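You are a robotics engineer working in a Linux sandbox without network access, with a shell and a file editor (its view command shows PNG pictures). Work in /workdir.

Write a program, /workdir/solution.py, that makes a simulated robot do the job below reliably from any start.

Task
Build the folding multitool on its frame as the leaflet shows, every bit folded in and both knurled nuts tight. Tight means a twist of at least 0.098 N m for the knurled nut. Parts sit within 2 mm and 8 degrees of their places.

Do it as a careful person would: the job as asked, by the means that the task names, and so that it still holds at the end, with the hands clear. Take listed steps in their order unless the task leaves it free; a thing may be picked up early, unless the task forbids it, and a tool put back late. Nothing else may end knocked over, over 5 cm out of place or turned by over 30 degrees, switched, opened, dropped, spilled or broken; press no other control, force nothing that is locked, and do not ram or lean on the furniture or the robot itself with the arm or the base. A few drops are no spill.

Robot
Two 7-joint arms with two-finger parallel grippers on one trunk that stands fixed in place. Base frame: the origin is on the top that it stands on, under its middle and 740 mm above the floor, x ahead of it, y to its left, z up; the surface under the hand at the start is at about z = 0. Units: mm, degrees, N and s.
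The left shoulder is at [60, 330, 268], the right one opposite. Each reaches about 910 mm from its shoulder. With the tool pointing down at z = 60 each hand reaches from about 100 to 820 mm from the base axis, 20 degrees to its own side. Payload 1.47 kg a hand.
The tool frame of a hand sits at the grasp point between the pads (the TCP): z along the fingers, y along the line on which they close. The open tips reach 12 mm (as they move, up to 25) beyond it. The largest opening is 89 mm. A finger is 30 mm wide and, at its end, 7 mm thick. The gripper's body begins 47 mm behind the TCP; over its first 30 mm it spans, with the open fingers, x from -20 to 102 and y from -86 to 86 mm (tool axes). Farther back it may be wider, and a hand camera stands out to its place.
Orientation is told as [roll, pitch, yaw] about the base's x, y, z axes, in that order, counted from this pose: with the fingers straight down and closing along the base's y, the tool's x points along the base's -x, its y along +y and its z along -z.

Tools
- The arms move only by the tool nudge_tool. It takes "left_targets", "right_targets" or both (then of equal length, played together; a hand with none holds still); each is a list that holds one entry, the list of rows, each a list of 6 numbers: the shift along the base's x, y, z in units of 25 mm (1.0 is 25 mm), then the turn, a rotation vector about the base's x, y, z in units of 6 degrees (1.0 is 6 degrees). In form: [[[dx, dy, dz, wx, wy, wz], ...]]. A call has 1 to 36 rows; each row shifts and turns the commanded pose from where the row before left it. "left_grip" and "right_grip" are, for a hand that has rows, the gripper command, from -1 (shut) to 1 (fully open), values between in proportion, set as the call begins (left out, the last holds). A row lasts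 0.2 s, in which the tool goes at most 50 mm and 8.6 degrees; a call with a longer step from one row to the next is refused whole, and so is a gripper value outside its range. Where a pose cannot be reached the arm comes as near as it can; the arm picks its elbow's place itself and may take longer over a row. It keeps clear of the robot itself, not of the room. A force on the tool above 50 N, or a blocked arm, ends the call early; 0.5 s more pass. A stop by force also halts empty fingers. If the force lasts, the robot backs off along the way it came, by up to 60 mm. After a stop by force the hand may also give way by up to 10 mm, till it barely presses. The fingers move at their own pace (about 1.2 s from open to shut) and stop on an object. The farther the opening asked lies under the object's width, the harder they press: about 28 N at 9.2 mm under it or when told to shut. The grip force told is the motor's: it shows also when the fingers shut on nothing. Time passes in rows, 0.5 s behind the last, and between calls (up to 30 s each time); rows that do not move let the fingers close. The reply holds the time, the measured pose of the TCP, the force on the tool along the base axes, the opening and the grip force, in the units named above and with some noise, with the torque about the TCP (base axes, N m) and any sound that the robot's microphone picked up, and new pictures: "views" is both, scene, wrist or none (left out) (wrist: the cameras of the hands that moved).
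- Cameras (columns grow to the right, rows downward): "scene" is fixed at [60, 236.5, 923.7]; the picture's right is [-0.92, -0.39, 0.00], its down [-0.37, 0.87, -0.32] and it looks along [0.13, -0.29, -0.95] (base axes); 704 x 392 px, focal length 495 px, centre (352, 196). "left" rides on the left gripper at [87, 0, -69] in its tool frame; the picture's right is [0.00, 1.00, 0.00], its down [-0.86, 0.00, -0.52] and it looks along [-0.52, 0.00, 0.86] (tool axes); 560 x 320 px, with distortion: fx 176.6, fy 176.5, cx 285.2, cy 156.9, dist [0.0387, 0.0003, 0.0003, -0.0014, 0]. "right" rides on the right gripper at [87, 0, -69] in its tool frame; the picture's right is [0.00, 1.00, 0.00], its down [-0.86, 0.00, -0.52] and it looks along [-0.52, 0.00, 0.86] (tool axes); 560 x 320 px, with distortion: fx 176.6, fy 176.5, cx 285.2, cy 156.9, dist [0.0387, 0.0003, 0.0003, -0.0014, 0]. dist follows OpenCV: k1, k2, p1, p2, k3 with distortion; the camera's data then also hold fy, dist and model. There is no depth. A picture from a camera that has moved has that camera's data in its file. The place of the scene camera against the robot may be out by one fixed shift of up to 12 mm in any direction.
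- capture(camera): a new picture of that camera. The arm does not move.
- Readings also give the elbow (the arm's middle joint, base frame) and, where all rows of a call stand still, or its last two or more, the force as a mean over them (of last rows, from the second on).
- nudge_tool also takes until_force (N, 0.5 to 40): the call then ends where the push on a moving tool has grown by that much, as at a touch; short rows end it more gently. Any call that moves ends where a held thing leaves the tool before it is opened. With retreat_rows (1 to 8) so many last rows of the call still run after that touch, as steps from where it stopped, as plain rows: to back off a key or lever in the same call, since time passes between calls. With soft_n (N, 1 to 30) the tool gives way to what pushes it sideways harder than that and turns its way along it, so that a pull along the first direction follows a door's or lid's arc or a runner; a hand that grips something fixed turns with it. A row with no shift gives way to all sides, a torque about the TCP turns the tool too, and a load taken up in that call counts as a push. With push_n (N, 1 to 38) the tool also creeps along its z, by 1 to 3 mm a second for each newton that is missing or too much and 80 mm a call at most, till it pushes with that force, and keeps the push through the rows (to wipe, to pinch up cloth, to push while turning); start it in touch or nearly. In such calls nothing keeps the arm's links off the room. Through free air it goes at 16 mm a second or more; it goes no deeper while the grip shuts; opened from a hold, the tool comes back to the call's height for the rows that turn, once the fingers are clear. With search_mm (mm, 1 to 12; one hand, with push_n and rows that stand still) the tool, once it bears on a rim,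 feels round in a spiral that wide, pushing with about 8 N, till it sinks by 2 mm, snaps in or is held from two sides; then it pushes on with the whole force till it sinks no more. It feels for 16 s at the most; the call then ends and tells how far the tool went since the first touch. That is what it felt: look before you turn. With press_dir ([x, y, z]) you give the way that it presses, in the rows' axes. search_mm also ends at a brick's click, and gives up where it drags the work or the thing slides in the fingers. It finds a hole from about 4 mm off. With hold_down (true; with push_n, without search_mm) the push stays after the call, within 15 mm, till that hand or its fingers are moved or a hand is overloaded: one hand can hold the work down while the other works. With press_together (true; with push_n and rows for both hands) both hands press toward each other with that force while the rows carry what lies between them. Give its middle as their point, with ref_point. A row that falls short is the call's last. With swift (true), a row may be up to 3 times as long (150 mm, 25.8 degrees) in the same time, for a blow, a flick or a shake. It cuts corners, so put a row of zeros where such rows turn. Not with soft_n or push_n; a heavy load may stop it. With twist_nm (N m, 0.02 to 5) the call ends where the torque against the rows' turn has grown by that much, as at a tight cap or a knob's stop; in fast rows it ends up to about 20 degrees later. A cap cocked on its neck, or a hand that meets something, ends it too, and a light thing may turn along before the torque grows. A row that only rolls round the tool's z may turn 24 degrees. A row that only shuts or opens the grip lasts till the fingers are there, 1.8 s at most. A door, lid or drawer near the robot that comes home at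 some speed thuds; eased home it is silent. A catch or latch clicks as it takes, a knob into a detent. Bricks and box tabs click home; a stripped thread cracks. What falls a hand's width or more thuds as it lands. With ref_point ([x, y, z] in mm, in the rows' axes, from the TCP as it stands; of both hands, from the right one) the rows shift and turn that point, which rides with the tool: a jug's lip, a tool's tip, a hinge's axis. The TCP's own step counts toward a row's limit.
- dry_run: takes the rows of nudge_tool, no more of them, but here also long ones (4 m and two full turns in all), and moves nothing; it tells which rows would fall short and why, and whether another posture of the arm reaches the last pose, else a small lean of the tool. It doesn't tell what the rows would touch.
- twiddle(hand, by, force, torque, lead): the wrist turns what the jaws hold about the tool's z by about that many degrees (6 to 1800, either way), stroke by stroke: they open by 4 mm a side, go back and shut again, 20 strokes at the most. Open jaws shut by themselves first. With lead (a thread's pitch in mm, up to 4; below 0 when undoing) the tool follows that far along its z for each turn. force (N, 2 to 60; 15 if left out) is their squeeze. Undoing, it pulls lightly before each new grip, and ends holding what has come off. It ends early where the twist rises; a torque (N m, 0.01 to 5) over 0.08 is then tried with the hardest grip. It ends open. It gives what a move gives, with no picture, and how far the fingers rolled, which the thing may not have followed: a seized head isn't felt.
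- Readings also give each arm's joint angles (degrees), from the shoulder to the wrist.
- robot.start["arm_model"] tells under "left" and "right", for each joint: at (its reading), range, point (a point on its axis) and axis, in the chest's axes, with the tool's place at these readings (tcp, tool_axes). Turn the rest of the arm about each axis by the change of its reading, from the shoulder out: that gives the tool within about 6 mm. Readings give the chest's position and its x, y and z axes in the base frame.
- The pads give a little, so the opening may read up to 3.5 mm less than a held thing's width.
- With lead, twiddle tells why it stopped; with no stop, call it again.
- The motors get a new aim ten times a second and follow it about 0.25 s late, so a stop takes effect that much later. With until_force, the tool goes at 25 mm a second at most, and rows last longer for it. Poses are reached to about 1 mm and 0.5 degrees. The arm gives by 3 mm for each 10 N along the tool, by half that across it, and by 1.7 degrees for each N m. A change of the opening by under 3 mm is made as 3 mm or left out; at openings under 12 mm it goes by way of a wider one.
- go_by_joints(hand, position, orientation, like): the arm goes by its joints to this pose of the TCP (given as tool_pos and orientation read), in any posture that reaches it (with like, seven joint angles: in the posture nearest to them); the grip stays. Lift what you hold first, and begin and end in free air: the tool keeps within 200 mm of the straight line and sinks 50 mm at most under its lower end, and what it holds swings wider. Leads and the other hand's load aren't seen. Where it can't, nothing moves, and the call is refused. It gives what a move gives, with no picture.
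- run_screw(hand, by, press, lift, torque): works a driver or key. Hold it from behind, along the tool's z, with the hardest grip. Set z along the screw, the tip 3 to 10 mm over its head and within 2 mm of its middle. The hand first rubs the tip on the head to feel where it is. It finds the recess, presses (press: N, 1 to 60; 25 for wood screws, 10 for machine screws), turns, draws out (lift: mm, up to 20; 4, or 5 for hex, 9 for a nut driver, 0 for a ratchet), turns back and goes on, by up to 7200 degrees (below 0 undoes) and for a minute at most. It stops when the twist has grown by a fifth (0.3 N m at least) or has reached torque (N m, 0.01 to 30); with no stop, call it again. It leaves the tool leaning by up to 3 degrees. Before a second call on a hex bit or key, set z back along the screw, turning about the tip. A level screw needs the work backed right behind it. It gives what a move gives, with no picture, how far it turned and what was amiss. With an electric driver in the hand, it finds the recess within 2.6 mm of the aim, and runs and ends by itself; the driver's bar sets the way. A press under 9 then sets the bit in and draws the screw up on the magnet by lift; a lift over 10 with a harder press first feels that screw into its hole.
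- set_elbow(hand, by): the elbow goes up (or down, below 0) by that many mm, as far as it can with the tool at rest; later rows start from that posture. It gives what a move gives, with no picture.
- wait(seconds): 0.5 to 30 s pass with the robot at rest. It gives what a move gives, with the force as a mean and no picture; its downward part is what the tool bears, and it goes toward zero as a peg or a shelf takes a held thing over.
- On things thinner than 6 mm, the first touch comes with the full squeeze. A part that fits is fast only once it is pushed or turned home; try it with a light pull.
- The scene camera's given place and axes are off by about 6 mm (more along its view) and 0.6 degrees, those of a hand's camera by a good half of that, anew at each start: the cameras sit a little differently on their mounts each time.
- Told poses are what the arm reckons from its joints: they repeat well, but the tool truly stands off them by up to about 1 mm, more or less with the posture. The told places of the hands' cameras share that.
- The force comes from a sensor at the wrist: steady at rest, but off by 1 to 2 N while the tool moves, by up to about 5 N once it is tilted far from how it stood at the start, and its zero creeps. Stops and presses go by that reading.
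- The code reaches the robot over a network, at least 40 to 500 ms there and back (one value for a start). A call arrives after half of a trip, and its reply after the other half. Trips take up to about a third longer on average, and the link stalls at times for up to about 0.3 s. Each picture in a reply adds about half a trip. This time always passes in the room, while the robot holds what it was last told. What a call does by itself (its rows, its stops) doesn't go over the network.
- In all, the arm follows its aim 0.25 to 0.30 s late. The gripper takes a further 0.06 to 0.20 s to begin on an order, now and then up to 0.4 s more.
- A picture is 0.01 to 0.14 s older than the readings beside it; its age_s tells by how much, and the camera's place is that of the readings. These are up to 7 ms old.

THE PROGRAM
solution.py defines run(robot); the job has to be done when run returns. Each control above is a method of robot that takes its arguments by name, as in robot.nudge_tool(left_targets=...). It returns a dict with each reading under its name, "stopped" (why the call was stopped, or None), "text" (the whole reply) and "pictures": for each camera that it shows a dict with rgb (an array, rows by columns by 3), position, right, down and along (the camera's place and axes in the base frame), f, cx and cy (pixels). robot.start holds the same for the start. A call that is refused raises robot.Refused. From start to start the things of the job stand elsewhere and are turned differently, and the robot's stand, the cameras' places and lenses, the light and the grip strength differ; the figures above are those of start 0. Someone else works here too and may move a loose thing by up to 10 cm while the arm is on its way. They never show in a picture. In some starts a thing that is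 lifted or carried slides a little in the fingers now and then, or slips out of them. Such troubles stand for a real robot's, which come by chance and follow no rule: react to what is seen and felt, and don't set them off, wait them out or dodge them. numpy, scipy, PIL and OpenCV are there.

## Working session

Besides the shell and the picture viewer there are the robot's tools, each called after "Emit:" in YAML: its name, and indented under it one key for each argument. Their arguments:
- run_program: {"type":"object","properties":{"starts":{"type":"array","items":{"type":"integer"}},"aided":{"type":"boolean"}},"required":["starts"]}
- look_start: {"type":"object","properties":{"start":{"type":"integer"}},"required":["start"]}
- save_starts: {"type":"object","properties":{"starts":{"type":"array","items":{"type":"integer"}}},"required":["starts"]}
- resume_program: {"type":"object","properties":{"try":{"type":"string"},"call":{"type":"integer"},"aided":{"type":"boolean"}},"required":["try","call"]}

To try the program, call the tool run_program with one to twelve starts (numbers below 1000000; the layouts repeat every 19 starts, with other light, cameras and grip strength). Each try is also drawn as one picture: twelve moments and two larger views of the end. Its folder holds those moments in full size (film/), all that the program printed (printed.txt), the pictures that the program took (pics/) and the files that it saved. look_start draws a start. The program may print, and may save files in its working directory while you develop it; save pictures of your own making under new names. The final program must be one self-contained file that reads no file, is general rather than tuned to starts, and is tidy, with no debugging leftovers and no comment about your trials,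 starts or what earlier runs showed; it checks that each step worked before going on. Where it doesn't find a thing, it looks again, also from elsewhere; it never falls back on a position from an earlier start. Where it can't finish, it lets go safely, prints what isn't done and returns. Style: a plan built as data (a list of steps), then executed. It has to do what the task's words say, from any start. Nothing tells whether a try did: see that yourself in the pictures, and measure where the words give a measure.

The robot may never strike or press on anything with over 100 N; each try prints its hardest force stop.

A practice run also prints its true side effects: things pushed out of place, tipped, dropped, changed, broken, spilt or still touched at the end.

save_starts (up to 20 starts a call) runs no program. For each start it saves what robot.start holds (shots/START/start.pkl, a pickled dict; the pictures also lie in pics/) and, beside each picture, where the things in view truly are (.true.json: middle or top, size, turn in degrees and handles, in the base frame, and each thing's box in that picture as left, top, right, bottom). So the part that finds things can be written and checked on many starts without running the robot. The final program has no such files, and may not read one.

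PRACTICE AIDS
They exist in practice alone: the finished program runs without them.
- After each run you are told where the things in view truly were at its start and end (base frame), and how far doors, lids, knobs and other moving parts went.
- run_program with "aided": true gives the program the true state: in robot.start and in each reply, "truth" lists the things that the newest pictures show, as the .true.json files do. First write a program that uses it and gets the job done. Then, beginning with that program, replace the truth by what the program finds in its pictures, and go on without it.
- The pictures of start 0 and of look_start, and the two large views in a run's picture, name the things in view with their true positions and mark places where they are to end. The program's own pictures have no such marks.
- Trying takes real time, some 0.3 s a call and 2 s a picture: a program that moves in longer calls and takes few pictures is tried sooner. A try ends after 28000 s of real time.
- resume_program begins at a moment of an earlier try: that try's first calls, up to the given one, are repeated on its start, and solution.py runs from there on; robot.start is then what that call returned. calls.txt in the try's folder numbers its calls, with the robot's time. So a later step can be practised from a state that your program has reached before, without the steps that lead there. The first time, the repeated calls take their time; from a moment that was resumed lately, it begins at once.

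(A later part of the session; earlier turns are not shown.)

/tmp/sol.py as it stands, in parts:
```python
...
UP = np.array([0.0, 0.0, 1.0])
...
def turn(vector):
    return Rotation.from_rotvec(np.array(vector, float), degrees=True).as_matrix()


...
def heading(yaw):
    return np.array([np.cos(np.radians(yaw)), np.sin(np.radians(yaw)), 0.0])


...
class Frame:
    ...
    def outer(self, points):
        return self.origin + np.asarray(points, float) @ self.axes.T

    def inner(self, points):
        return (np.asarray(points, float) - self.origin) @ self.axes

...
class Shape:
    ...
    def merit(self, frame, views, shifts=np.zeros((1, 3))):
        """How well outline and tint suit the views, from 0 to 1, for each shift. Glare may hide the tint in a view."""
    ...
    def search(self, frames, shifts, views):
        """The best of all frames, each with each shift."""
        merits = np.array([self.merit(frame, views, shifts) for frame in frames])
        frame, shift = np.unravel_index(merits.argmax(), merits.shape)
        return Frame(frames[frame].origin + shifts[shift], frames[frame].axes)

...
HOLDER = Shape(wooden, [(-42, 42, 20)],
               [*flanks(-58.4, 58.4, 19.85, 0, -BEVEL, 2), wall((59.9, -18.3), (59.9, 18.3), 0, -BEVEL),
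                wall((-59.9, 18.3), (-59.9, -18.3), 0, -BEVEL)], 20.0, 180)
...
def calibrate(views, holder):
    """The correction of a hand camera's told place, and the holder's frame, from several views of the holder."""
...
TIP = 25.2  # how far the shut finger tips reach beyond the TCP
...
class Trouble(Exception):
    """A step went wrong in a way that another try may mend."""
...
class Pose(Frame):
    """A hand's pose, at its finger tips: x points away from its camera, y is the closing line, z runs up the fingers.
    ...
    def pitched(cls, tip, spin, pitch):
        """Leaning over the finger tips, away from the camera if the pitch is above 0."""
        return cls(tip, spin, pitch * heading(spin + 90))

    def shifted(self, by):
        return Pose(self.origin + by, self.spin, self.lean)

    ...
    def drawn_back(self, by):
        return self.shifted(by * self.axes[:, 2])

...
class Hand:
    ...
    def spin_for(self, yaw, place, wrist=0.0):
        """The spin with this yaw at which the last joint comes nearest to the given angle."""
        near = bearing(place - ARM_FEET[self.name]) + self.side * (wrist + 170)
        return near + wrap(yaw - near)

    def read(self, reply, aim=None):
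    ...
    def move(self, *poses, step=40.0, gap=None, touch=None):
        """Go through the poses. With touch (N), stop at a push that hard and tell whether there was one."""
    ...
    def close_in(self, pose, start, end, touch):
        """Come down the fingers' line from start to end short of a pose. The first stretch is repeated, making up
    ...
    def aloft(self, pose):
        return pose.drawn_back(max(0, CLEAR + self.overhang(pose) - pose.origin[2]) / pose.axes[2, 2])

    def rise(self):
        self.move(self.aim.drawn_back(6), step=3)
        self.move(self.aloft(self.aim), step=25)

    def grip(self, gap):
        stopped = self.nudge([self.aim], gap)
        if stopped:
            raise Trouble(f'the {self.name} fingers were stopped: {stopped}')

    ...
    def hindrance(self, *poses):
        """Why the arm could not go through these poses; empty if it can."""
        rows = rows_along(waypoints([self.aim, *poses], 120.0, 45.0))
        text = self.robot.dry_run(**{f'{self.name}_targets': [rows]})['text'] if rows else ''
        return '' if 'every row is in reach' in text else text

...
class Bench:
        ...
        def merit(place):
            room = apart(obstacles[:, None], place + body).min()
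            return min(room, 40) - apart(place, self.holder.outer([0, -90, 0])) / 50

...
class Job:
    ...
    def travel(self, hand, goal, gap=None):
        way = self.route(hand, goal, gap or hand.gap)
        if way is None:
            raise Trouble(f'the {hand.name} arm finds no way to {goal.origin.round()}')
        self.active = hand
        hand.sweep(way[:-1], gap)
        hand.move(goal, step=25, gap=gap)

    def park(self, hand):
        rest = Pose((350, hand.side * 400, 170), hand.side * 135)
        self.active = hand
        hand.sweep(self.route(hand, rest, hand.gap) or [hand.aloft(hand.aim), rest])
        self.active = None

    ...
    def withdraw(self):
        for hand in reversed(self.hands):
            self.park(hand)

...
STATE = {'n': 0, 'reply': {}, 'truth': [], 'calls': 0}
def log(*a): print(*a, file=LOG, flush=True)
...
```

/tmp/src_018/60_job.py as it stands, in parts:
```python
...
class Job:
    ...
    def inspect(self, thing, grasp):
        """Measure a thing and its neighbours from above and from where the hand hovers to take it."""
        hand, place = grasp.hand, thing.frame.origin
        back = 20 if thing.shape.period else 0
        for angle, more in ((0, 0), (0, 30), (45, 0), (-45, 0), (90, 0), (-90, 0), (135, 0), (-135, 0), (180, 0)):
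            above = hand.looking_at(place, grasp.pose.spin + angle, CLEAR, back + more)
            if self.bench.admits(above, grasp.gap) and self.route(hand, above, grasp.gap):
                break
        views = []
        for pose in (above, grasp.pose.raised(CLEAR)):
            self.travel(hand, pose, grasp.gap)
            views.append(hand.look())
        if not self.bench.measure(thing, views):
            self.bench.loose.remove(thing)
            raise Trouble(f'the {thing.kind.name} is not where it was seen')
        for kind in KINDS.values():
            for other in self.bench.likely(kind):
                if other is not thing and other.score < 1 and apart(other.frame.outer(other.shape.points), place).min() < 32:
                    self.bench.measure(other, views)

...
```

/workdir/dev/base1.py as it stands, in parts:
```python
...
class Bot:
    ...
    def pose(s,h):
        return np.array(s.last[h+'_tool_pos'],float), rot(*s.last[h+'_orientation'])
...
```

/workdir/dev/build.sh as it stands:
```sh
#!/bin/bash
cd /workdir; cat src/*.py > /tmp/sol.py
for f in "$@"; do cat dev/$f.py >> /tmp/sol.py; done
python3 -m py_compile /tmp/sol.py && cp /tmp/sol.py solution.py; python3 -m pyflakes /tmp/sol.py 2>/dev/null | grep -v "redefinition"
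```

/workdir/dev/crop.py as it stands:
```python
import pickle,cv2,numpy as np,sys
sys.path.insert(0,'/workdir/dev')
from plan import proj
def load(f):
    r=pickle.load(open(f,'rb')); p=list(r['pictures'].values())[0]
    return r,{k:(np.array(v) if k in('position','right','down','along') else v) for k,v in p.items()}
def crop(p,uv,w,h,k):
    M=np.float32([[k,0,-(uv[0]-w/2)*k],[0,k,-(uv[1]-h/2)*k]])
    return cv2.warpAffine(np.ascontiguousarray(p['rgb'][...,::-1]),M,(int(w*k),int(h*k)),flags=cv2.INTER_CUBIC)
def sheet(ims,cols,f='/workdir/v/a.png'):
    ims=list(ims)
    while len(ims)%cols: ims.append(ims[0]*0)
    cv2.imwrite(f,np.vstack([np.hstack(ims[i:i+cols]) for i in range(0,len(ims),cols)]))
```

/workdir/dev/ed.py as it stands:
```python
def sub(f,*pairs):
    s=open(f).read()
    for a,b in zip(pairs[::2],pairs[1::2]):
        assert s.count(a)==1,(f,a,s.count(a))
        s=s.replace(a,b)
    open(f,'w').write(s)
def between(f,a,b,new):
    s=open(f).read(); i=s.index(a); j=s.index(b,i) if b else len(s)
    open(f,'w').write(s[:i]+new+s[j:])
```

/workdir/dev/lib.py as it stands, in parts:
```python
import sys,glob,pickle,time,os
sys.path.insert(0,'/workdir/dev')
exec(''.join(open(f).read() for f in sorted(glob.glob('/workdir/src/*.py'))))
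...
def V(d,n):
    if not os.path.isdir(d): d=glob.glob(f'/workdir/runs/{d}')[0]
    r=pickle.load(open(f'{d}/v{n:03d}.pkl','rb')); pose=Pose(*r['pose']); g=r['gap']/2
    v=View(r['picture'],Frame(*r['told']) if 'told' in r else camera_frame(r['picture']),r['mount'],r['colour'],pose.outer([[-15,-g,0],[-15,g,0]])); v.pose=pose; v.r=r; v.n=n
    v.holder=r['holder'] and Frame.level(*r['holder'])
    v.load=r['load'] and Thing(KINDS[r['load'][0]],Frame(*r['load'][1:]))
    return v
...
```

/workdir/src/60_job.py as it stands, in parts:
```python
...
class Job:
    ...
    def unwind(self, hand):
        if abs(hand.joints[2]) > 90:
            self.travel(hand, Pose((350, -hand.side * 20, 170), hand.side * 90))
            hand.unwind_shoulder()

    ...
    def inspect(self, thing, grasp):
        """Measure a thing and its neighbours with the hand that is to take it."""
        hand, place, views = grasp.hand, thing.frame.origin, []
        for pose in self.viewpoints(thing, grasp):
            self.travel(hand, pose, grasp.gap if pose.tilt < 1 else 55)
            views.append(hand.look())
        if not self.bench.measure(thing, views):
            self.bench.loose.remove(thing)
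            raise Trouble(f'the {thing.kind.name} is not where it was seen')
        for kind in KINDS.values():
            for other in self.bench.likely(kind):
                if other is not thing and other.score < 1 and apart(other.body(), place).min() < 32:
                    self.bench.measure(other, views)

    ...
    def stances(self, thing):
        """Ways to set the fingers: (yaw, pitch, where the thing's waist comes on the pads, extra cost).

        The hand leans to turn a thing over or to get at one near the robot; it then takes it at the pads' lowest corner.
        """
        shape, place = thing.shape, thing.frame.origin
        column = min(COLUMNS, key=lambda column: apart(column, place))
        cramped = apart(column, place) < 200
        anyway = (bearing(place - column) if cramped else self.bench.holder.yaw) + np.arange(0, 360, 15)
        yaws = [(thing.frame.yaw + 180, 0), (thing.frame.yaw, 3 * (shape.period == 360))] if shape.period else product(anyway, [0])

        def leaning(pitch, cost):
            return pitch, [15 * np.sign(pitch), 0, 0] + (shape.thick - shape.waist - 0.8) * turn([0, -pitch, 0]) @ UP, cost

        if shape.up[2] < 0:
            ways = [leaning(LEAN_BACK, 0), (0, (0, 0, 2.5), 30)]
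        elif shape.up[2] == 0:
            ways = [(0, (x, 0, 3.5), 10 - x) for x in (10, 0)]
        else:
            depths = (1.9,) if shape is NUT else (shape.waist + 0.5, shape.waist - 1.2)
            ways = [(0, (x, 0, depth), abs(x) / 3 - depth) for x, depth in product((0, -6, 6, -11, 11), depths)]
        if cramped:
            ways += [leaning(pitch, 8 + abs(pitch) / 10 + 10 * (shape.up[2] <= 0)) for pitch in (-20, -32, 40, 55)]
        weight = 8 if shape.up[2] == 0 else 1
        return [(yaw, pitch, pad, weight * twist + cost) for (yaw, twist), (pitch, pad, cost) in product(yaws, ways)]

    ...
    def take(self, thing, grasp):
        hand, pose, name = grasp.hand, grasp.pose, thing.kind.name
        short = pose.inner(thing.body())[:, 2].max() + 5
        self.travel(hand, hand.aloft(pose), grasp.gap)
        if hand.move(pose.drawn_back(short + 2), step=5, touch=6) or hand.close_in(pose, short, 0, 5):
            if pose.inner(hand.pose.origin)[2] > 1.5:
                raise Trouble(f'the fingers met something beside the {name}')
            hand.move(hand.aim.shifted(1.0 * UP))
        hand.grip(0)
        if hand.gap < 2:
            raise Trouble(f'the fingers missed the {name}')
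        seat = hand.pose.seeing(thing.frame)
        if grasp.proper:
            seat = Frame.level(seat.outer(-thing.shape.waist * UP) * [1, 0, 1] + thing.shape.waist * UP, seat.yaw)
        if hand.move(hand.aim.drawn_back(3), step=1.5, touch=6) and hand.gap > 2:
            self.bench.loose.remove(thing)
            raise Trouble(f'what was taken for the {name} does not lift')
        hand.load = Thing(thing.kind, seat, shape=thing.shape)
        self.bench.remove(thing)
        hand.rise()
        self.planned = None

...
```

```bash
cd /workdir && for s in 34 35 26; do echo "## $s"; grep -E "view|TROUBLE|^CAL|==" runs/032_start$s/log.txt | tr '\n' ' ' | sed 's/  view / /g' | cut -c1-700; echo; done; cat dev/t_cal2.py
```

```text
## 34
== withdraw == get_bearings  1  2  3  4  5  6  7  8  9 TROUBLE the views of the right camera do not agree == recover the views of the right camera do not agree == get_bearings  10  11  12  13  14  15  16  17  18 TROUBLE the views of the right camera do not agree == recover the views of the right camera do not agree == get_bearings  19  20  21  22  23  24  25  26  27 CAL right [-2.38 -3.48  7.91 -0.5   0.17 -0.25] [259.65  45.08  29.  ] y90.0 t0.0  28  29  30  31  32  33  34  35  36  37  38  39 CAL left [-1.11  3.8   5.29 -0.21  0.46  0.11] [260.22  45.17  29.  ] y90.1 t0.0  40  41 == thread blue bit 1 0  42  43  44 == straighten blue bit 1  45 == thread spacer -1 0  46  47  48 == thread gree

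## 35
== withdraw == get_bearings  1  2  3  4  5  6  7  8  9 CAL right [-0.07 -0.79  2.53  0.13  0.43  0.1 ] [310.32  44.77  29.  ] y90.0 t0.0  10  11  12  13  14  15  16  17  18  19  20  21 TROUBLE the views of the left camera do not agree == recover the views of the left camera do not agree == get_bearings  22  23  24  25  26  27  28  29  30 CAL right [ 0.37 -0.55  2.69  0.21  0.27  0.02] [310.32  44.95  29.  ] y90.0 t0.0  31  32  33  34  35  36  37  38  39  40  41  42 TROUBLE the views of the left camera do not agree == recover the views of the left camera do not agree == get_bearings  43  44  45  46  47  48  49  50  51 CAL right [ 0.2  -1.16  2.43 -0.04  0.32  0.08] [310.27  44.96  29.  ] y90.

## 26
== withdraw == get_bearings  1  2  3  4  5  6  7  8  9 TROUBLE the views of the right camera do not agree == recover the views of the right camera do not agree == get_bearings  10  11  12  13  14  15  16  17  18 CAL right [-0.39  3.92  6.75 -0.72  0.08 -0.51] [260.08 -54.59  29.  ] y90.0 t0.0  19  20  21  22  23  24  25  26  27  28  29  30 CAL left [ 3.9  -0.47 -2.96 -0.21 -0.07 -0.4 ] [259.6  -55.94  29.  ] y90.0 t0.0  31  32 == thread blue bit 1 0  33  34  35 == straighten blue bit 1  36 == thread spacer -1 0  37  38  39 == thread green bit -1 1  40  41  42 == straighten green bit -1  43 == thread spacer 1 1  44  45  46 == thread red bit 1 2  47  48  49 == straighten red bit 1  50 == threa

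from lib import *
out={}
for d in sorted(glob.glob('runs/014_start*')):
    for h,sv in(('left','svL1'),('right','svR2')):
        v,r,_=oldview(f'{d}/{sv}.pkl'); bc=v.board_colour
        t=time.time()
        fs=sorted(glob.glob(f'{d}/cal_{h}*.pkl'))
        views=[oldview(f,bc=bc)[0] for f in fs]
        F=[t['centre'][:2] for f in fs for t in load(f)[0]['truth'] if 'frame' in t['name']][0]
        sp=HOLDER.spot(v,np.array([290,0,29.]),300)
        m,H=calibrate(views,Frame.level([F[0]+3,F[1]-4,29],91))
        dev=np.array([H.seeing(HOLDER.fit(H,[v])).origin[:2] for v in views])
        print(d[-2:],h[0],bc.round(),[(round(s,2),(f.origin[:2]-F).round(),round(f.yaw)) for s,f in sp[:2]],m,(H.origin[:2]-F),'%.2f'%H.yaw,'dev %.2f'%np.abs(dev).max(),'m %.2f'%min(HOLDER.merit(H,[v])[0] for v in views),'%.1fs'%(time.time()-t))
        out[d,h]=(m,bc,H.origin,H.yaw)
pickle.dump(out,open('dev/cal2.pkl','wb'))
```

```bash
cd /workdir && awk '/== start_nut -1/{f=1} f' runs/032_start30/log.txt | grep -vE "^    [lr] t|  view" | awk '/NOREACH/{n++; next} {if(n) print "  (" n " noreach)"; n=0; print}' | sed -E 's/ +/ /g' | cut -c1-150 | head -60; sed -n 812,833p runs/032_start30/log.txt | sed -E 's/ M \[[^]]*\]//' | cut -c1-220
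```

```text
== start_nut -1
 (71 noreach)
TROUBLE the nut lies out of reach
== recover the nut lies out of reach
== start_nut -1
STOCK [('nut', 0.78, 154, -329), ('nut', 0.35, 257, -20)]
 (7 noreach)
GRASP right [ 141.29 -329.51 13.25] -180 lean -32 gap 27 cost 23.1 False
MEAS nut 0 True 1.85 [ 149.72 -332.51 10.5 ] y0.0 t0.0 [73, 74] TRUE [150.0, -332.0, 5.0] y1.0 t0
 (17 noreach)
GRASP right [ 141.12 -332.27 13.09] -2 lean 55 gap 27 cost 25.2 False
MEAS nut 0 True 1.90 [ 149.52 -332.47 10.5 ] y0.0 t0.0 [75, 76] TRUE [150.0, -332.0, 5.0] y1.0 t0
 (5 noreach)
GRASP right [ 140.92 -332.24 13.09] -2 lean 55 gap 27 cost 22.2 False
TROUBLE the fingers missed the nut
== recover the fingers missed the nut
== start_nut -1
UNWIND right [143. 12. -96. 123. 14. 58. -51.] [ 66. -1. -16. 123. -0. 57. -39.]
 (39 noreach)
GRASP left [ 141.16 -334.47 13.09] 13 lean 55 gap 27 cost 29.7 False
MEAS nut 0 True 1.89 [ 149.89 -332.58 10.5 ] y0.0 t0.0 [77, 78] TRUE [150.0, -332.0, 5.0] y1.0 t0
 (56 noreach)
TROUBLE the nut lies out of reach
== recover the nut lies out of reach
== start_nut -1
STOCK [('nut', 0.78, 153, -328), ('nut', 0.35, 256, -22)]
 (7 noreach)
GRASP right [ 140.34 -329.06 13.25] -179 lean -32 gap 27 cost 23.1 False
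MEAS nut 0 True 1.86 [ 149.69 -332.46 10.5 ] y0.0 t0.0 [84, 85] TRUE [150.0, -332.0, 5.0] y1.0 t0
 (50 noreach)
GRASP right [ 141.09 -332.23 13.09] -2 lean 55 gap 27 cost 40.2 False
MEAS nut 0 True 1.89 [ 149.59 -332.3 10.5 ] y0.0 t0.0 [86, 87] TRUE [150.0, -332.0, 5.0] y1.0 t0
 (50 noreach)
GRASP right [ 140.99 -332.08 13.09] -1 lean 55 gap 27 cost 37.2 False
UNWIND right [145. 6. -97. 123. 8. 58. -46.] [ 60. -1. -9. 123. -0. 57. -39.]
LETGO nut foot 10.0 F [-0.4, 0.0, 0.0]
GRASP right [364.7 -4.8 10.5] -90 lean 0 gap 27 cost 3.6 True
MEAS nut 0 True 1.81 [364.31 -5.06 19.5 ] y0.0 t0.0 [88, 89] TRUE [364.0, -5.0, 14.0] y-86.0 t0
GRASP right [364.31 -5.06 10.5 ] -90 lean 0 gap 27 cost 0.6 True
POST -1 [260.58 -41.88 65. ] off [0.61 0.06] merit 0.94 90
SEAT nut [0.46 0. 9.4 ] diff [0.3 0.36 0. ] yaw -0.0 merit 0.49 90 TRUEDIFF [-0.3 -0.3 0.7] t0
ON nut miss [-0.37 -0.23 -1.7 ]
== tighten -1
FELT 68.50007676351184
== withdraw
    r t1388 [ 248.6 -335.4   88.7] -1.6 [ 1.8 54.8] F [0.1, -0.3, 0.0] g 54.4 0.0 E [166, -400, 537] J [128, -18, -129, 134, -8, 90, -169] 
  view 76
MEAS nut 0 True 1.90 [ 149.52 -332.47   10.5 ] y0.0 t0.0 [75, 76] TRUE [150.0, -332.0, 5.0] y1.0 t0
    r t1393 [ 299.2 -368.1  129.2] -68.1 [ 0.6 27.7] F [0.1, -0.1, -0.1] g 54.4 0.0 E [59, -258, 557] J [124, 19, -132, 142, 8, 78, -129] 
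    r t1397 [ 349.6 -401.3  170. ] -134.9 [-0.1 -0. ] F [-0.3, -0.4, -0.1] g 54.4 0.1 E [6, -157, 504] J [118, 45, -138, 150, 30, 69, -86] 
    r t1399 [ 350.  -400.6  169.4] -134.8 [-0.2  0.1] F [-0.4, -0.2, -0.2] g 54.4 0.1 E [-40, -266, 541] J [153, 33, -168, 152, 8, 61, -66] 
  NOREACH left 5 [ 156. -333.    2.] 178 [-0. -0.  0.] left hand would fall short: row 9, 10 (row 9: the arm would meet the other arm; short by 50.0 mm and 0.0 degrees; no clear posture reaches the last pose from here; i
  NOREACH right 3 [ 140. -341.    9.] -137 [-22.  23.  -0.] right hand would fall short: row 3 (row 3: the arm would meet the robot's body; short by 72.0 mm and 0.0 degrees; no clear posture reaches the last pose from he
  NOREACH right 3 [ 147. -321.   10.] -77 [39.  9.  0.] right hand would fall short: row 4 (row 4: the arm would meet the robot's body; short by 89.0 mm and 0.0 degrees; no clear posture reaches the last pose from here)
  NOREACH right 3 [ 144. -322.   10.] -62 [35. 19.  0.] right hand would fall short: row 4 (row 4: the arm would meet the robot's body; short by 71.0 mm and 0.0 degrees; no clear posture reaches the last pose from here)
  NOREACH right 3 [ 137. -332.    9.] -182 [ 1. 32. -0.] right hand would fall short: row 3 (row 3: the arm would meet the robot's body; short by 25.0 mm and 0.0 degrees; no clear posture reaches the last pose from here)
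GRASP right [ 140.92 -332.24   13.09] -2 lean 55 gap 27 cost 22.2 False
    r t1406 [ 299.3 -367.8  129.4] -68.2 [ 1.  27.7] F [-0.3, -0.5, -0.6] g 27.5 0.1 E [54, -285, 562] J [138, 15, -146, 142, 4, 78, -125] 
    r t1410 [ 248.1 -335.1   88.4] -1.6 [ 1.4 55.1] F [0.2, -0.2, -0.2] g 27.5 0.0 E [168, -381, 541] J [138, -15, -140, 134, -6, 90, -172] 
    r t1412 [ 248.3 -335.1   88.3] -1.7 [ 1.4 55. ] F [-0.2, -0.6, -0.1] g 27.5 0.0 E [168, -380, 541] J [138, -15, -140, 134, -6, 90, -172] 
    r t1417 [ 154.1 -333.6   24.3] -1.7 [ 1.4 55.1] F [0.1, -0.3, 0.1] g 27.5 0.0 E [158, -384, 544] J [132, -14, -136, 154, -8, 72, -171] 
    r t1419 [ 150.5 -332.9   21.4] -1.7 [ 1.4 55. ] F [0.1, -0.3, 0.3] g 27.5 0.0 E [159, -385, 543] J [132, -14, -136, 154, -9, 72, -171] 
    r t1421 [ 150.6 -333.2   20.2] -1.7 [ 1.4 55.1] F [0.1, -0.3, 0.2] g 27.5 0.0 E [160, -383, 543] J [134, -14, -138, 154, -8, 71, -172] 
    r t1424 [ 150.3 -332.6   20.1] -1.6 [ 1.7 54.7] F [-0.4, 0.2, 0.1] g 27.5 0.2 E [158, -382, 544] J [134, -13, -138, 154, -8, 71, -172] 
    r t1427 [ 150.1 -332.3   20.1] -1.6 [ 1.7 54.7] F [-0.4, -0.3, 0.2] g 27.5 0.0 E [158, -382, 544] J [134, -13, -138, 154, -8, 71, -172] 
    r t1429 [ 150.1 -332.4   19.2] -1.6 [ 1.7 54.7] F [0.0, -0.4, 0.1] g 0.0 22.4 E [159, -383, 544] J [134, -14, -138, 154, -8, 71, -172] 
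TROUBLE the fingers missed the nut
```

```bash
cd /workdir && grep NOREACH runs/032_start30/log.txt | grep right | grep -E "\] -?[0-9]+ \[ *-?[0-9]+\. +(5[0-9]|3[5-9]|4[0-9])\. " | sed -E 's/right hand would fall short//' | cut -c1-230 | sort | uniq | head -12
cat > dev/exp9.py <<'E'

import re
def run(robot):
    job = Job(robot); job.withdraw(); hand = job.hands[0]; nut = np.array([149.7, -332.4, 3.4])
    def why():
        return [x[:200] for x in STATE['reply']['text'].split('\n') if not x.startswith(('left_', 'right_', 'chest', 't:', 'truth'))][:3]
    def pose_for(yaw, pitch, out=0):
        p = Pose.pitched(nut + out * heading(yaw if pitch > 0 else yaw + 180), hand.spin_for(yaw, nut), pitch)
        return p.shifted(-p.axes @ ([15 * np.sign(pitch), 0, 0] + 2.6 * turn([0, -pitch, 0]) @ UP))
    job.travel(hand, hand.aloft(pose_for(-2, 55)), 27)
    for gap in (16, 27, 55, 89):
        hand.grip(gap)
        for yaw, pitch in ((-2, 55), (-10, 55), (-17, 55), (-25, 55), (-10, 48), (-10, 62), (-20, 62)):
            out = []
            for o in (-6, -3, 0, 3, 6):
                p = pose_for(yaw, pitch, o); t = hand.hindrance(hand.aloft(p), p)
                m = re.search(r'\(row (\d+): ([^;]*); short by (\S+)', t)
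                out.append('ok' if not t else m.group(2)[-14:] + m.group(3))
                if not t: break
            print(gap, yaw, pitch, o, out[-2:])
    for yaw, pitch, gap in ((-2, 55, 27), (-10, 55, 27), (-17, 55, 27), (-10, 55, 55)):
        p = pose_for(yaw, pitch)
        try:
            hand.move(hand.aloft(p), gap=gap)
            hand.move(p.drawn_back(15), step=5, touch=6); hand.close_in(p, 13, 0, 5)
            print('real', yaw, pitch, gap, p.inner(hand.pose.origin).round(1), np.round(hand.joints), why())
            hand.move(hand.aim.drawn_back(3), step=1.5, touch=6); print('  back', p.inner(hand.pose.origin).round(1), why())
            hand.rise()
        except Trouble as t: print(t, why())
    job.park(hand)
    # unwinding
    for like in ([-98, 1, 149], [-150, -8, 170]):
        for y in (20, 70):
            P = Pose((350, y, 170), -90); job.travel(hand, P)
            kw = dict(hand='right', position=P.outer(TIP * UP).tolist(), orientation=[0, 0, -90])
            for want in (like, [53, 0, 0]):
                try:
                    r = robot.go_by_joints(like=[*want, *hand.joints[3:]], **kw); hand.read(r); print(y, want, np.round(hand.joints), why())
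                except robot.Refused as e: print(y, want, 'refused', str(e)[:200])
E
dev/build.sh debug exp9
```

```text
  NOREACH right 3 [ 138. -332.   10.] -1 [ 1. 40.  0.] : row 4, 5 (row 4: joint 1, 3, 7 at its end (1 is at the shoulder); short by 7.0 mm and 6.0 degrees; no clear posture reaches the last pose from here)
  NOREACH right 3 [ 138. -332.   10.] -2 [ 1. 40.  0.] : row 5 (row 5: the arm would meet the robot's body; short by 17.0 mm and 0.0 degrees; no clear posture reaches the last pose from here)
  NOREACH right 3 [ 138. -332.   10.] -2 [ 1. 40.  0.] : row 5 (row 5: the arm would meet the robot's body; short by 28.0 mm and 0.0 degrees; no clear posture reaches the last pose from here)
  NOREACH right 3 [ 141. -330.   13.] -16 [16. 53.  0.] : row 6 (row 6: the arm would meet the robot's body; short by 14.0 mm and 0.0 degrees; no clear posture reaches the last pose from here; it does with the tool turned by [-9.0
  NOREACH right 3 [ 141. -330.   13.] -17 [16. 53.  0.] : row 6 (row 6: the arm would meet the robot's body; short by 14.0 mm and 0.0 degrees; no clear posture reaches the last pose from here; it does with the tool turned by [-9.0
  NOREACH right 3 [ 141. -330.   13.] -17 [16. 53.  0.] : row 6 (row 6: the arm would meet the robot's body; short by 15.0 mm and 0.0 degrees; no clear posture reaches the last pose from here; it does with the tool turned by [-9.0
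  NOREACH right 3 [ 141. -330.   13.] -17 [16. 53.  0.] : row 6 (row 6: the arm would meet the robot's body; short by 18.0 mm and 0.0 degrees; no clear posture reaches the last pose from here)
  NOREACH right 3 [ 141. -332.   13.] -2 [ 2. 55.  0.] : row 7 (row 7: the arm would meet the robot's body; short by 15.0 mm and 0.0 degrees; no clear posture reaches the last pose from here; it does with the tool turned by [6.0, 
  NOREACH right 3 [ 141. -334.   13.] -346 [-13.  53.   0.] : row 8 (row 8: the arm would meet the robot's body; short by 15.0 mm and 0.0 degrees; no clear posture reaches the last pose from here; it does with the tool turned by [
  NOREACH right 3 [ 141. -334.   13.] -347 [-13.  53.   0.] : row 8 (row 8: the arm would meet the robot's body; short by 15.0 mm and 0.0 degrees; no clear posture reaches the last pose from here; it does with the tool turned by [
  NOREACH right 3 [ 141. -334.   13.] -347 [-13.  53.   0.] : row 8 (row 8: the arm would meet the robot's body; short by 18.0 mm and 0.0 degrees; no clear posture reaches the last pose from here)
  NOREACH right 3 [ 142. -326.   15.] -14 [10. 39.  0.] : row 5 (row 5: the arm would meet the robot's body; short by 22.0 mm and 0.0 degrees; no clear posture reaches the last pose from here)
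```

Emit:
run_program:
  starts: [30]

```text
start 30: the program ran to its end; ended at 225 s after 173 calls; force stops 0; side effects: none; picture: runs/033_start30/film.png
truly, at the start (base frame, mm): blue hex bit middle [305.0, 213.0, 24.0], turned -90.0 degrees; brass spacer middle [195.0, -115.0, 24.0], turned -90.0 degrees; green star bit middle [250.0, 113.0, 24.0], turned -90.0 degrees; brass spacer middle [195.0, -160.0, 24.0], turned -90.0 degrees; red hex bit middle [195.0, 213.0, 24.0], turned -90.0 degrees; brass spacer middle [195.0, -205.0, 24.0], turned -90.0 degrees; purple cross bit middle [360.0, 113.0, 24.0], turned -90.0 degrees; brass spacer middle [243.0, -115.0, 24.0], turned -90.0 degrees; orange hex bit middle [250.0, 213.0, 24.0], turned -90.0 degrees; brass spacer middle [243.0, -160.0, 24.0], turned -90.0 degrees; black side plate middle [355.0, -165.0, 23.0], turned -90.0 degrees; knurled nut middle [150.0, -332.0, 5.0], turned 1.0 degrees; knurled nut middle [236.0, -86.0, 14.0], turned -76.0 degrees; multitool leaflet middle [559.0, -20.0, 133.0], turned -89.0 degrees; multitool frame middle [260.0, -5.0, 45.0], turned -90.0 degrees; multitool job board middle [285.0, -5.0, 14.0], turned -90.0 degrees
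truly, at the end (base frame, mm): blue hex bit middle [305.0, 213.0, 24.0], turned -90.0 degrees; brass spacer middle [195.0, -115.0, 24.0], turned -90.0 degrees; green star bit middle [250.0, 113.0, 24.0], turned -90.0 degrees; brass spacer middle [195.0, -160.0, 24.0], turned -90.0 degrees; red hex bit middle [195.0, 213.0, 24.0], turned -90.0 degrees; brass spacer middle [195.0, -205.0, 24.0], turned -90.0 degrees; purple cross bit middle [360.0, 113.0, 24.0], turned -90.0 degrees; brass spacer middle [243.0, -115.0, 24.0], turned -90.0 degrees; orange hex bit middle [250.0, 213.0, 24.0], turned -90.0 degrees; brass spacer middle [243.0, -160.0, 24.0], turned -90.0 degrees; black side plate middle [355.0, -165.0, 23.0], turned -90.0 degrees; knurled nut middle [150.0, -332.0, 5.0], turned 1.0 degrees; knurled nut middle [236.0, -86.0, 14.0], turned -76.0 degrees; multitool frame middle [260.0, -5.0, 45.0], turned -90.0 degrees; multitool job board middle [285.0, -5.0, 14.0], turned -90.0 degrees; multitool leaflet middle [559.0, -20.0, 133.0], turned -89.0 degrees
 -2 55 3 ["e robot's body14.0", 'ok']
16 -10 55 3 ["e robot's body16.0", 'ok']
16 -17 55 6 ["e robot's body14.0", 'ok']
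16 -25 55 6 ["e robot's body16.0", "e robot's body12.0"]
16 -10 48 6 ["e robot's body17.0", 'ok']
16 -10 62 0 ["e robot's body15.0", 'ok']
16 -20 62 3 ["e robot's body14.0", 'ok']
27 -2 55 3 ["e robot's body12.0", 'ok']
27 -10 55 3 ["e robot's body16.0", 'ok']
27 -17 55 6 ["e robot's body15.0", 'ok']
27 -25 55 6 ["e robot's body18.0", "e robot's body14.0"]
27 -10 48 6 ["e robot's body17.0", 'ok']
27 -10 62 0 ["e robot's body14.0", 'ok']
27 -20 62 3 ["e robot's body15.0", 'ok']
55 -2 55 -3 ["e robot's body12.0", 'ok']
55 -10 55 3 ["e robot's body7.0", 'ok']
55 -17 55 6 ["e robot's body10.0", 'ok']
55 -25 55 6 ["e robot's body16.0", "e robot's body12.0"]
55 -10 48 3 ["e robot's body16.0", 'ok']
55 -10 62 0 ["e robot's body8.0", 'ok']
55 -20 62 3 ["e robot's body11.0", 'ok']
89 -2 55 -6 ['ok']
89 -10 55 -6 ['ok']
89 -17 55 -3 ["e robot's body7.0", 'ok']
89 -25 55 6 ["e robot's body4.0", 'ok']
89 -10 48 -3 ["e robot's body3.0", 'ok']
89 -10 62 -6 ['ok']
89 -20 62 -3 ["e robot's body4.0", 'ok']
real -2 55 27 [-0.3 -0.3 10. ] [ -31.   11.   27.  155.   -5.   70. -175.] ["right joints allow a turn about the tool's z of: [0.0, 0.0]"]
  back [-0.3 -0.9 12.8] ["right joints allow a turn about the tool's z of: [0.0, 0.0]"]
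real -10 55 27 [ 0.2  0.1 13.8] [ -33.   11.   24.  154.   -2.   71. -175.] ["right joints allow a turn about the tool's z of: [0.0, 0.0]"]
  back [ 0.5  0.5 16.7] ["right joints allow a turn about the tool's z of: [10.0, 0.0]"]
real -17 55 27 [ 0.2  1.  17.9] [ -38.   11.   25.  154.    0.   71. -174.] ["right joints allow a turn about the tool's z of: [0.0, 0.0]"]
  back [-0.1  0.1 20.9] ["right joints allow a turn about the tool's z of: [10.0, 0.0]"]
real -10 55 55 [-0.6 -0.   4.4] [ -35.   12.   26.  155.   -2.   69. -175.] ["right joints allow a turn about the tool's z of: [0.0, 0.0]"]
  back [-0.6 -0.   4.4] ["right joints allow a turn about the tool's z of: [0.0, 0.0]"]
20 [-98, 1, 149] [-80.   1. 130. 123.  -1.  58. -39.] []
20 [53, 0, 0] [-106.    1.  157.  124.   -1.   57.  -39.] []
70 [-98, 1, 149] [-92.  -8. 144. 115.   6.  59. -40.] []
70 [53, 0, 0] [ 53.   6.   2. 115.  -0.  59. -36.] []
20 [-150, -8, 170] [ 50.  -1.   0. 124.  -0.  57. -40.] []
20 [53, 0, 0] [ 50.  -1.   0. 124.  -0.  57. -40.] []
70 [-150, -8, 170] [-114.   -7.  168.  115.    1.   59.  -37.] []
70 [53, 0, 0] [ 50.   7.   4. 115.  -1.  59. -36.] []
```

```bash
cd /workdir && cat > /tmp/e1.py <<'E'
import sys; sys.path.insert(0,'/workdir/dev')
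from ed import *
sub('src/60_job.py',
'Pose((350, -hand.side * 20, 170), hand.side * 90)','Pose((350, -hand.side * 70, 170), hand.side * 90)',
'''        def leaning(pitch, cost):
            return pitch, [15 * np.sign(pitch), 0, 0] + (shape.thick - shape.waist - 0.8) * turn([0, -pitch, 0]) @ UP, cost
''','''        def leaning(pitch, cost, shy=0.0):
            from_corner = [-np.sign(pitch) * shy, 0, shape.thick - shape.waist - 0.8]
            return pitch, [15 * np.sign(pitch), 0, 0] + turn([0, -pitch, 0]) @ from_corner, cost
''',
'''            ways += [leaning(pitch, 8 + abs(pitch) / 10 + 10 * (shape.up[2] <= 0)) for pitch in (-20, -32, 40, 55)]
''','''            shy = 3.4 if shape.thick > 10 else 0.0
            ways += [leaning(pitch, 8 + abs(pitch) / 10 + 10 * (shape.up[2] <= 0), shy) for pitch in (-20, -32, 40, 55)]
''',
'''self.travel(hand, pose, grasp.gap if pose.tilt < 1 else 55)''','''self.travel(hand, pose, grasp.gap)''',
'''        if hand.move(pose.drawn_back(short + 2), step=5, touch=6) or hand.close_in(pose, short, 0, 5):
            if pose.inner(hand.pose.origin)[2] > 1.5:
                raise Trouble(f'the fingers met something beside the {name}')
            hand.move(hand.aim.shifted(1.0 * UP))
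''','''        touched = hand.move(pose.drawn_back(short + 2), step=5, touch=6) or hand.close_in(pose, short, 0, 5)
        if pose.inner(hand.pose.origin)[2] > (1.5 if touched else 3):
            raise Trouble(f'the fingers do not get down beside the {name}')
        if touched:
            hand.move(hand.aim.shifted(1.0 * UP))
''')
E
python3 /tmp/e1.py
cat > dev/t_cal3.py <<'E'
from lib import *
import re
from multiprocessing import Pool
def cases(pat):
    out=[]
    for d in sorted(glob.glob('/workdir/runs/'+pat)):
        last=None
        for l in open(d+'/log.txt'):
            if l.startswith('  view'): last=int(l.split()[1])
            if l.startswith('CAL') or ('do not agree' in l and l.startswith('TROUBLE')): out.append((d,last-7,l.startswith('CAL')))
    return out
def job(c):
    d,n,ok=c; vs=[V(d,n+i) for i in range(8)]; H0=vs[0].holder
    T=[t['centre'] for v in vs for t in v.r['truth'] if 'frame' in t['name']][0]
    m,H=calibrate(vs,H0); ms=np.array([HOLDER.merit(H,[v])[0] for v in vs])
    return ok,np.sort(ms)[1],'%-12s %2d %s %s start %s end %s %.1f mount %s merits %s'%(d[14:],n,vs[0].r['hand'][0],ok,(H0.origin-T)[:2].round(0),(H.origin-T)[:2].round(1),H.yaw,m.round(1),ms.round(2))
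if __name__=='__main__':
    R=Pool(2).map(job,cases(sys.argv[1]))
    for r in sorted(R,key=lambda r:r[1])[:int(sys.argv[2])]: print(r[2])
    print(len(R))
E
time python3 dev/t_cal3.py '032*' 14
```

```text
032_start26   2 r False start [ 0. 12.] end [0.2 4.7] 89.9 mount [-0.9  0.5  5.2 -0.6  0.2 -0.4] merits [0.71 0.85 0.81 0.18 0.22 0.55 0.59 0.27]
032_start34   2 r False start [2. 3.] end [0.5 2.3] 90.0 mount [-2.  -2.9  0.8 -1.7  0.  -0.2] merits [0.2  0.41 0.52 0.47 0.47 0.56 0.41 0.34]
032_start35  35 l False start [ 2. -1.] end [ 1.6 -1.4] 90.0 mount [ 1.8 -0.8 -0.   0.5 -0.2  0.1] merits [0.68 0.83 0.81 0.7  0.59 0.34 0.36 0.32]
032_start34  11 r False start [2. 3.] end [0.6 2.1] 90.0 mount [-2.  -2.9  1.1 -1.7  0.  -0.1] merits [0.21 0.42 0.53 0.5  0.48 0.58 0.4  0.35]
032_start35  14 l False start [2. 0.] end [2.1 0.1] 89.9 mount [ 0.9 -0.2  1.1  0.3 -0.1  0.2] merits [0.66 0.82 0.83 0.75 0.28 0.46 0.47 0.38]
032_start23   2 r True start [-2.  4.] end [-0.3 -0.3] 90.0 mount [-0.1  0.1  4.6 -0.1  0.4  0.1] merits [0.67 0.84 0.83 0.93 0.84 0.84 0.8  0.58]
032_start36   2 r True start [ 0. -0.] end [ 0.5 -0. ] 90.0 mount [ 0.4 -1.4  0.9  0.   0.1  0.2] merits [0.67 0.82 0.8  0.92 0.82 0.76 0.82 0.67]
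032_start34  32 l True start [ 2. -7.] end [0.2 0.2] 90.1 mount [-1.1  3.8  5.3 -0.2  0.5  0.1] merits [0.68 0.84 0.8  0.92 0.85 0.82 0.82 0.56]
032_start28  14 l True start [ 4. -4.] end [-0.3 -0.1] 90.0 mount [ 4.9  1.6  0.3 -0.5 -0.2  0.2] merits [0.68 0.85 0.83 0.92 0.84 0.8  0.82 0.65]
032_start35  56 l True start [ 2. -1.] end [-0.1  0.3] 90.1 mount [ 3.6 -0.4  1.2  0.3 -0.2 -0. ] merits [0.68 0.84 0.81 0.93 0.85 0.81 0.86 0.68]
032_start35  44 r True start [-1.  0.] end [ 0.3 -0. ] 90.0 mount [ 0.2 -1.2  2.4 -0.   0.3  0.1] merits [0.68 0.86 0.84 0.94 0.85 0.83 0.87 0.68]
032_start35   2 r True start [-2.  0.] end [ 0.3 -0.2] 90.0 mount [-0.1 -0.8  2.5  0.1  0.4  0.1] merits [0.67 0.86 0.83 0.94 0.86 0.86 0.85 0.68]
032_start31  14 l True start [ 1. -8.] end [-0.2  0.1] 90.1 mount [ 0.3  3.  10.3 -0.1  0.2 -0.3] merits [0.69 0.86 0.87 0.94 0.87 0.8  0.85 0.53]
032_start32   2 r True start [-2. -1.] end [0.1 0.1] 90.1 mount [ 0.6 -1.3  0.9 -0.1  0.3 -0.1] merits [0.67 0.85 0.83 0.93 0.85 0.86 0.86 0.69]
31
real	1m0.215s
user	1m48.584s
sys	0m7.436s
```

```bash
cd /workdir && ls && wc -l src/*.py && cat dev/build.sh && cat dev/t_cal3.py
```

```text
dev
pics
runs
shots
solution.py
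src
start0
v
   91 src/10_base.py
  137 src/20_view.py
  235 src/30_shape.py
  247 src/40_arm.py
  189 src/50_bench.py
  522 src/60_job.py
   58 src/70_plan.py
 1479 total
#!/bin/bash
cd /workdir; cat src/*.py > /tmp/sol.py
for f in "$@"; do cat dev/$f.py >> /tmp/sol.py; done
python3 -m py_compile /tmp/sol.py && cp /tmp/sol.py solution.py; python3 -m pyflakes /tmp/sol.py 2>/dev/null | grep -v "redefinition"
from lib import *
import re
from multiprocessing import Pool
def cases(pat):
    out=[]
    for d in sorted(glob.glob('/workdir/runs/'+pat)):
        last=None
        for l in open(d+'/log.txt'):
            if l.startswith('  view'): last=int(l.split()[1])
            if l.startswith('CAL') or ('do not agree' in l and l.startswith('TROUBLE')): out.append((d,last-7,l.startswith('CAL')))
    return out
def job(c):
    d,n,ok=c; vs=[V(d,n+i) for i in range(8)]; H0=vs[0].holder
    T=[t['centre'] for v in vs for t in v.r['truth'] if 'frame' in t['name']][0]
    m,H=calibrate(vs,H0); ms=np.array([HOLDER.merit(H,[v])[0] for v in vs])
    return ok,np.sort(ms)[1],'%-12s %2d %s %s start %s end %s %.1f mount %s merits %s'%(d[14:],n,vs[0].r['hand'][0],ok,(H0.origin-T)[:2].round(0),(H.origin-T)[:2].round(1),H.yaw,m.round(1),ms.round(2))
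if __name__=='__main__':
    R=Pool(2).map(job,cases(sys.argv[1]))
    for r in sorted(R,key=lambda r:r[1])[:int(sys.argv[2])]: print(r[2])
    print(len(R))
```

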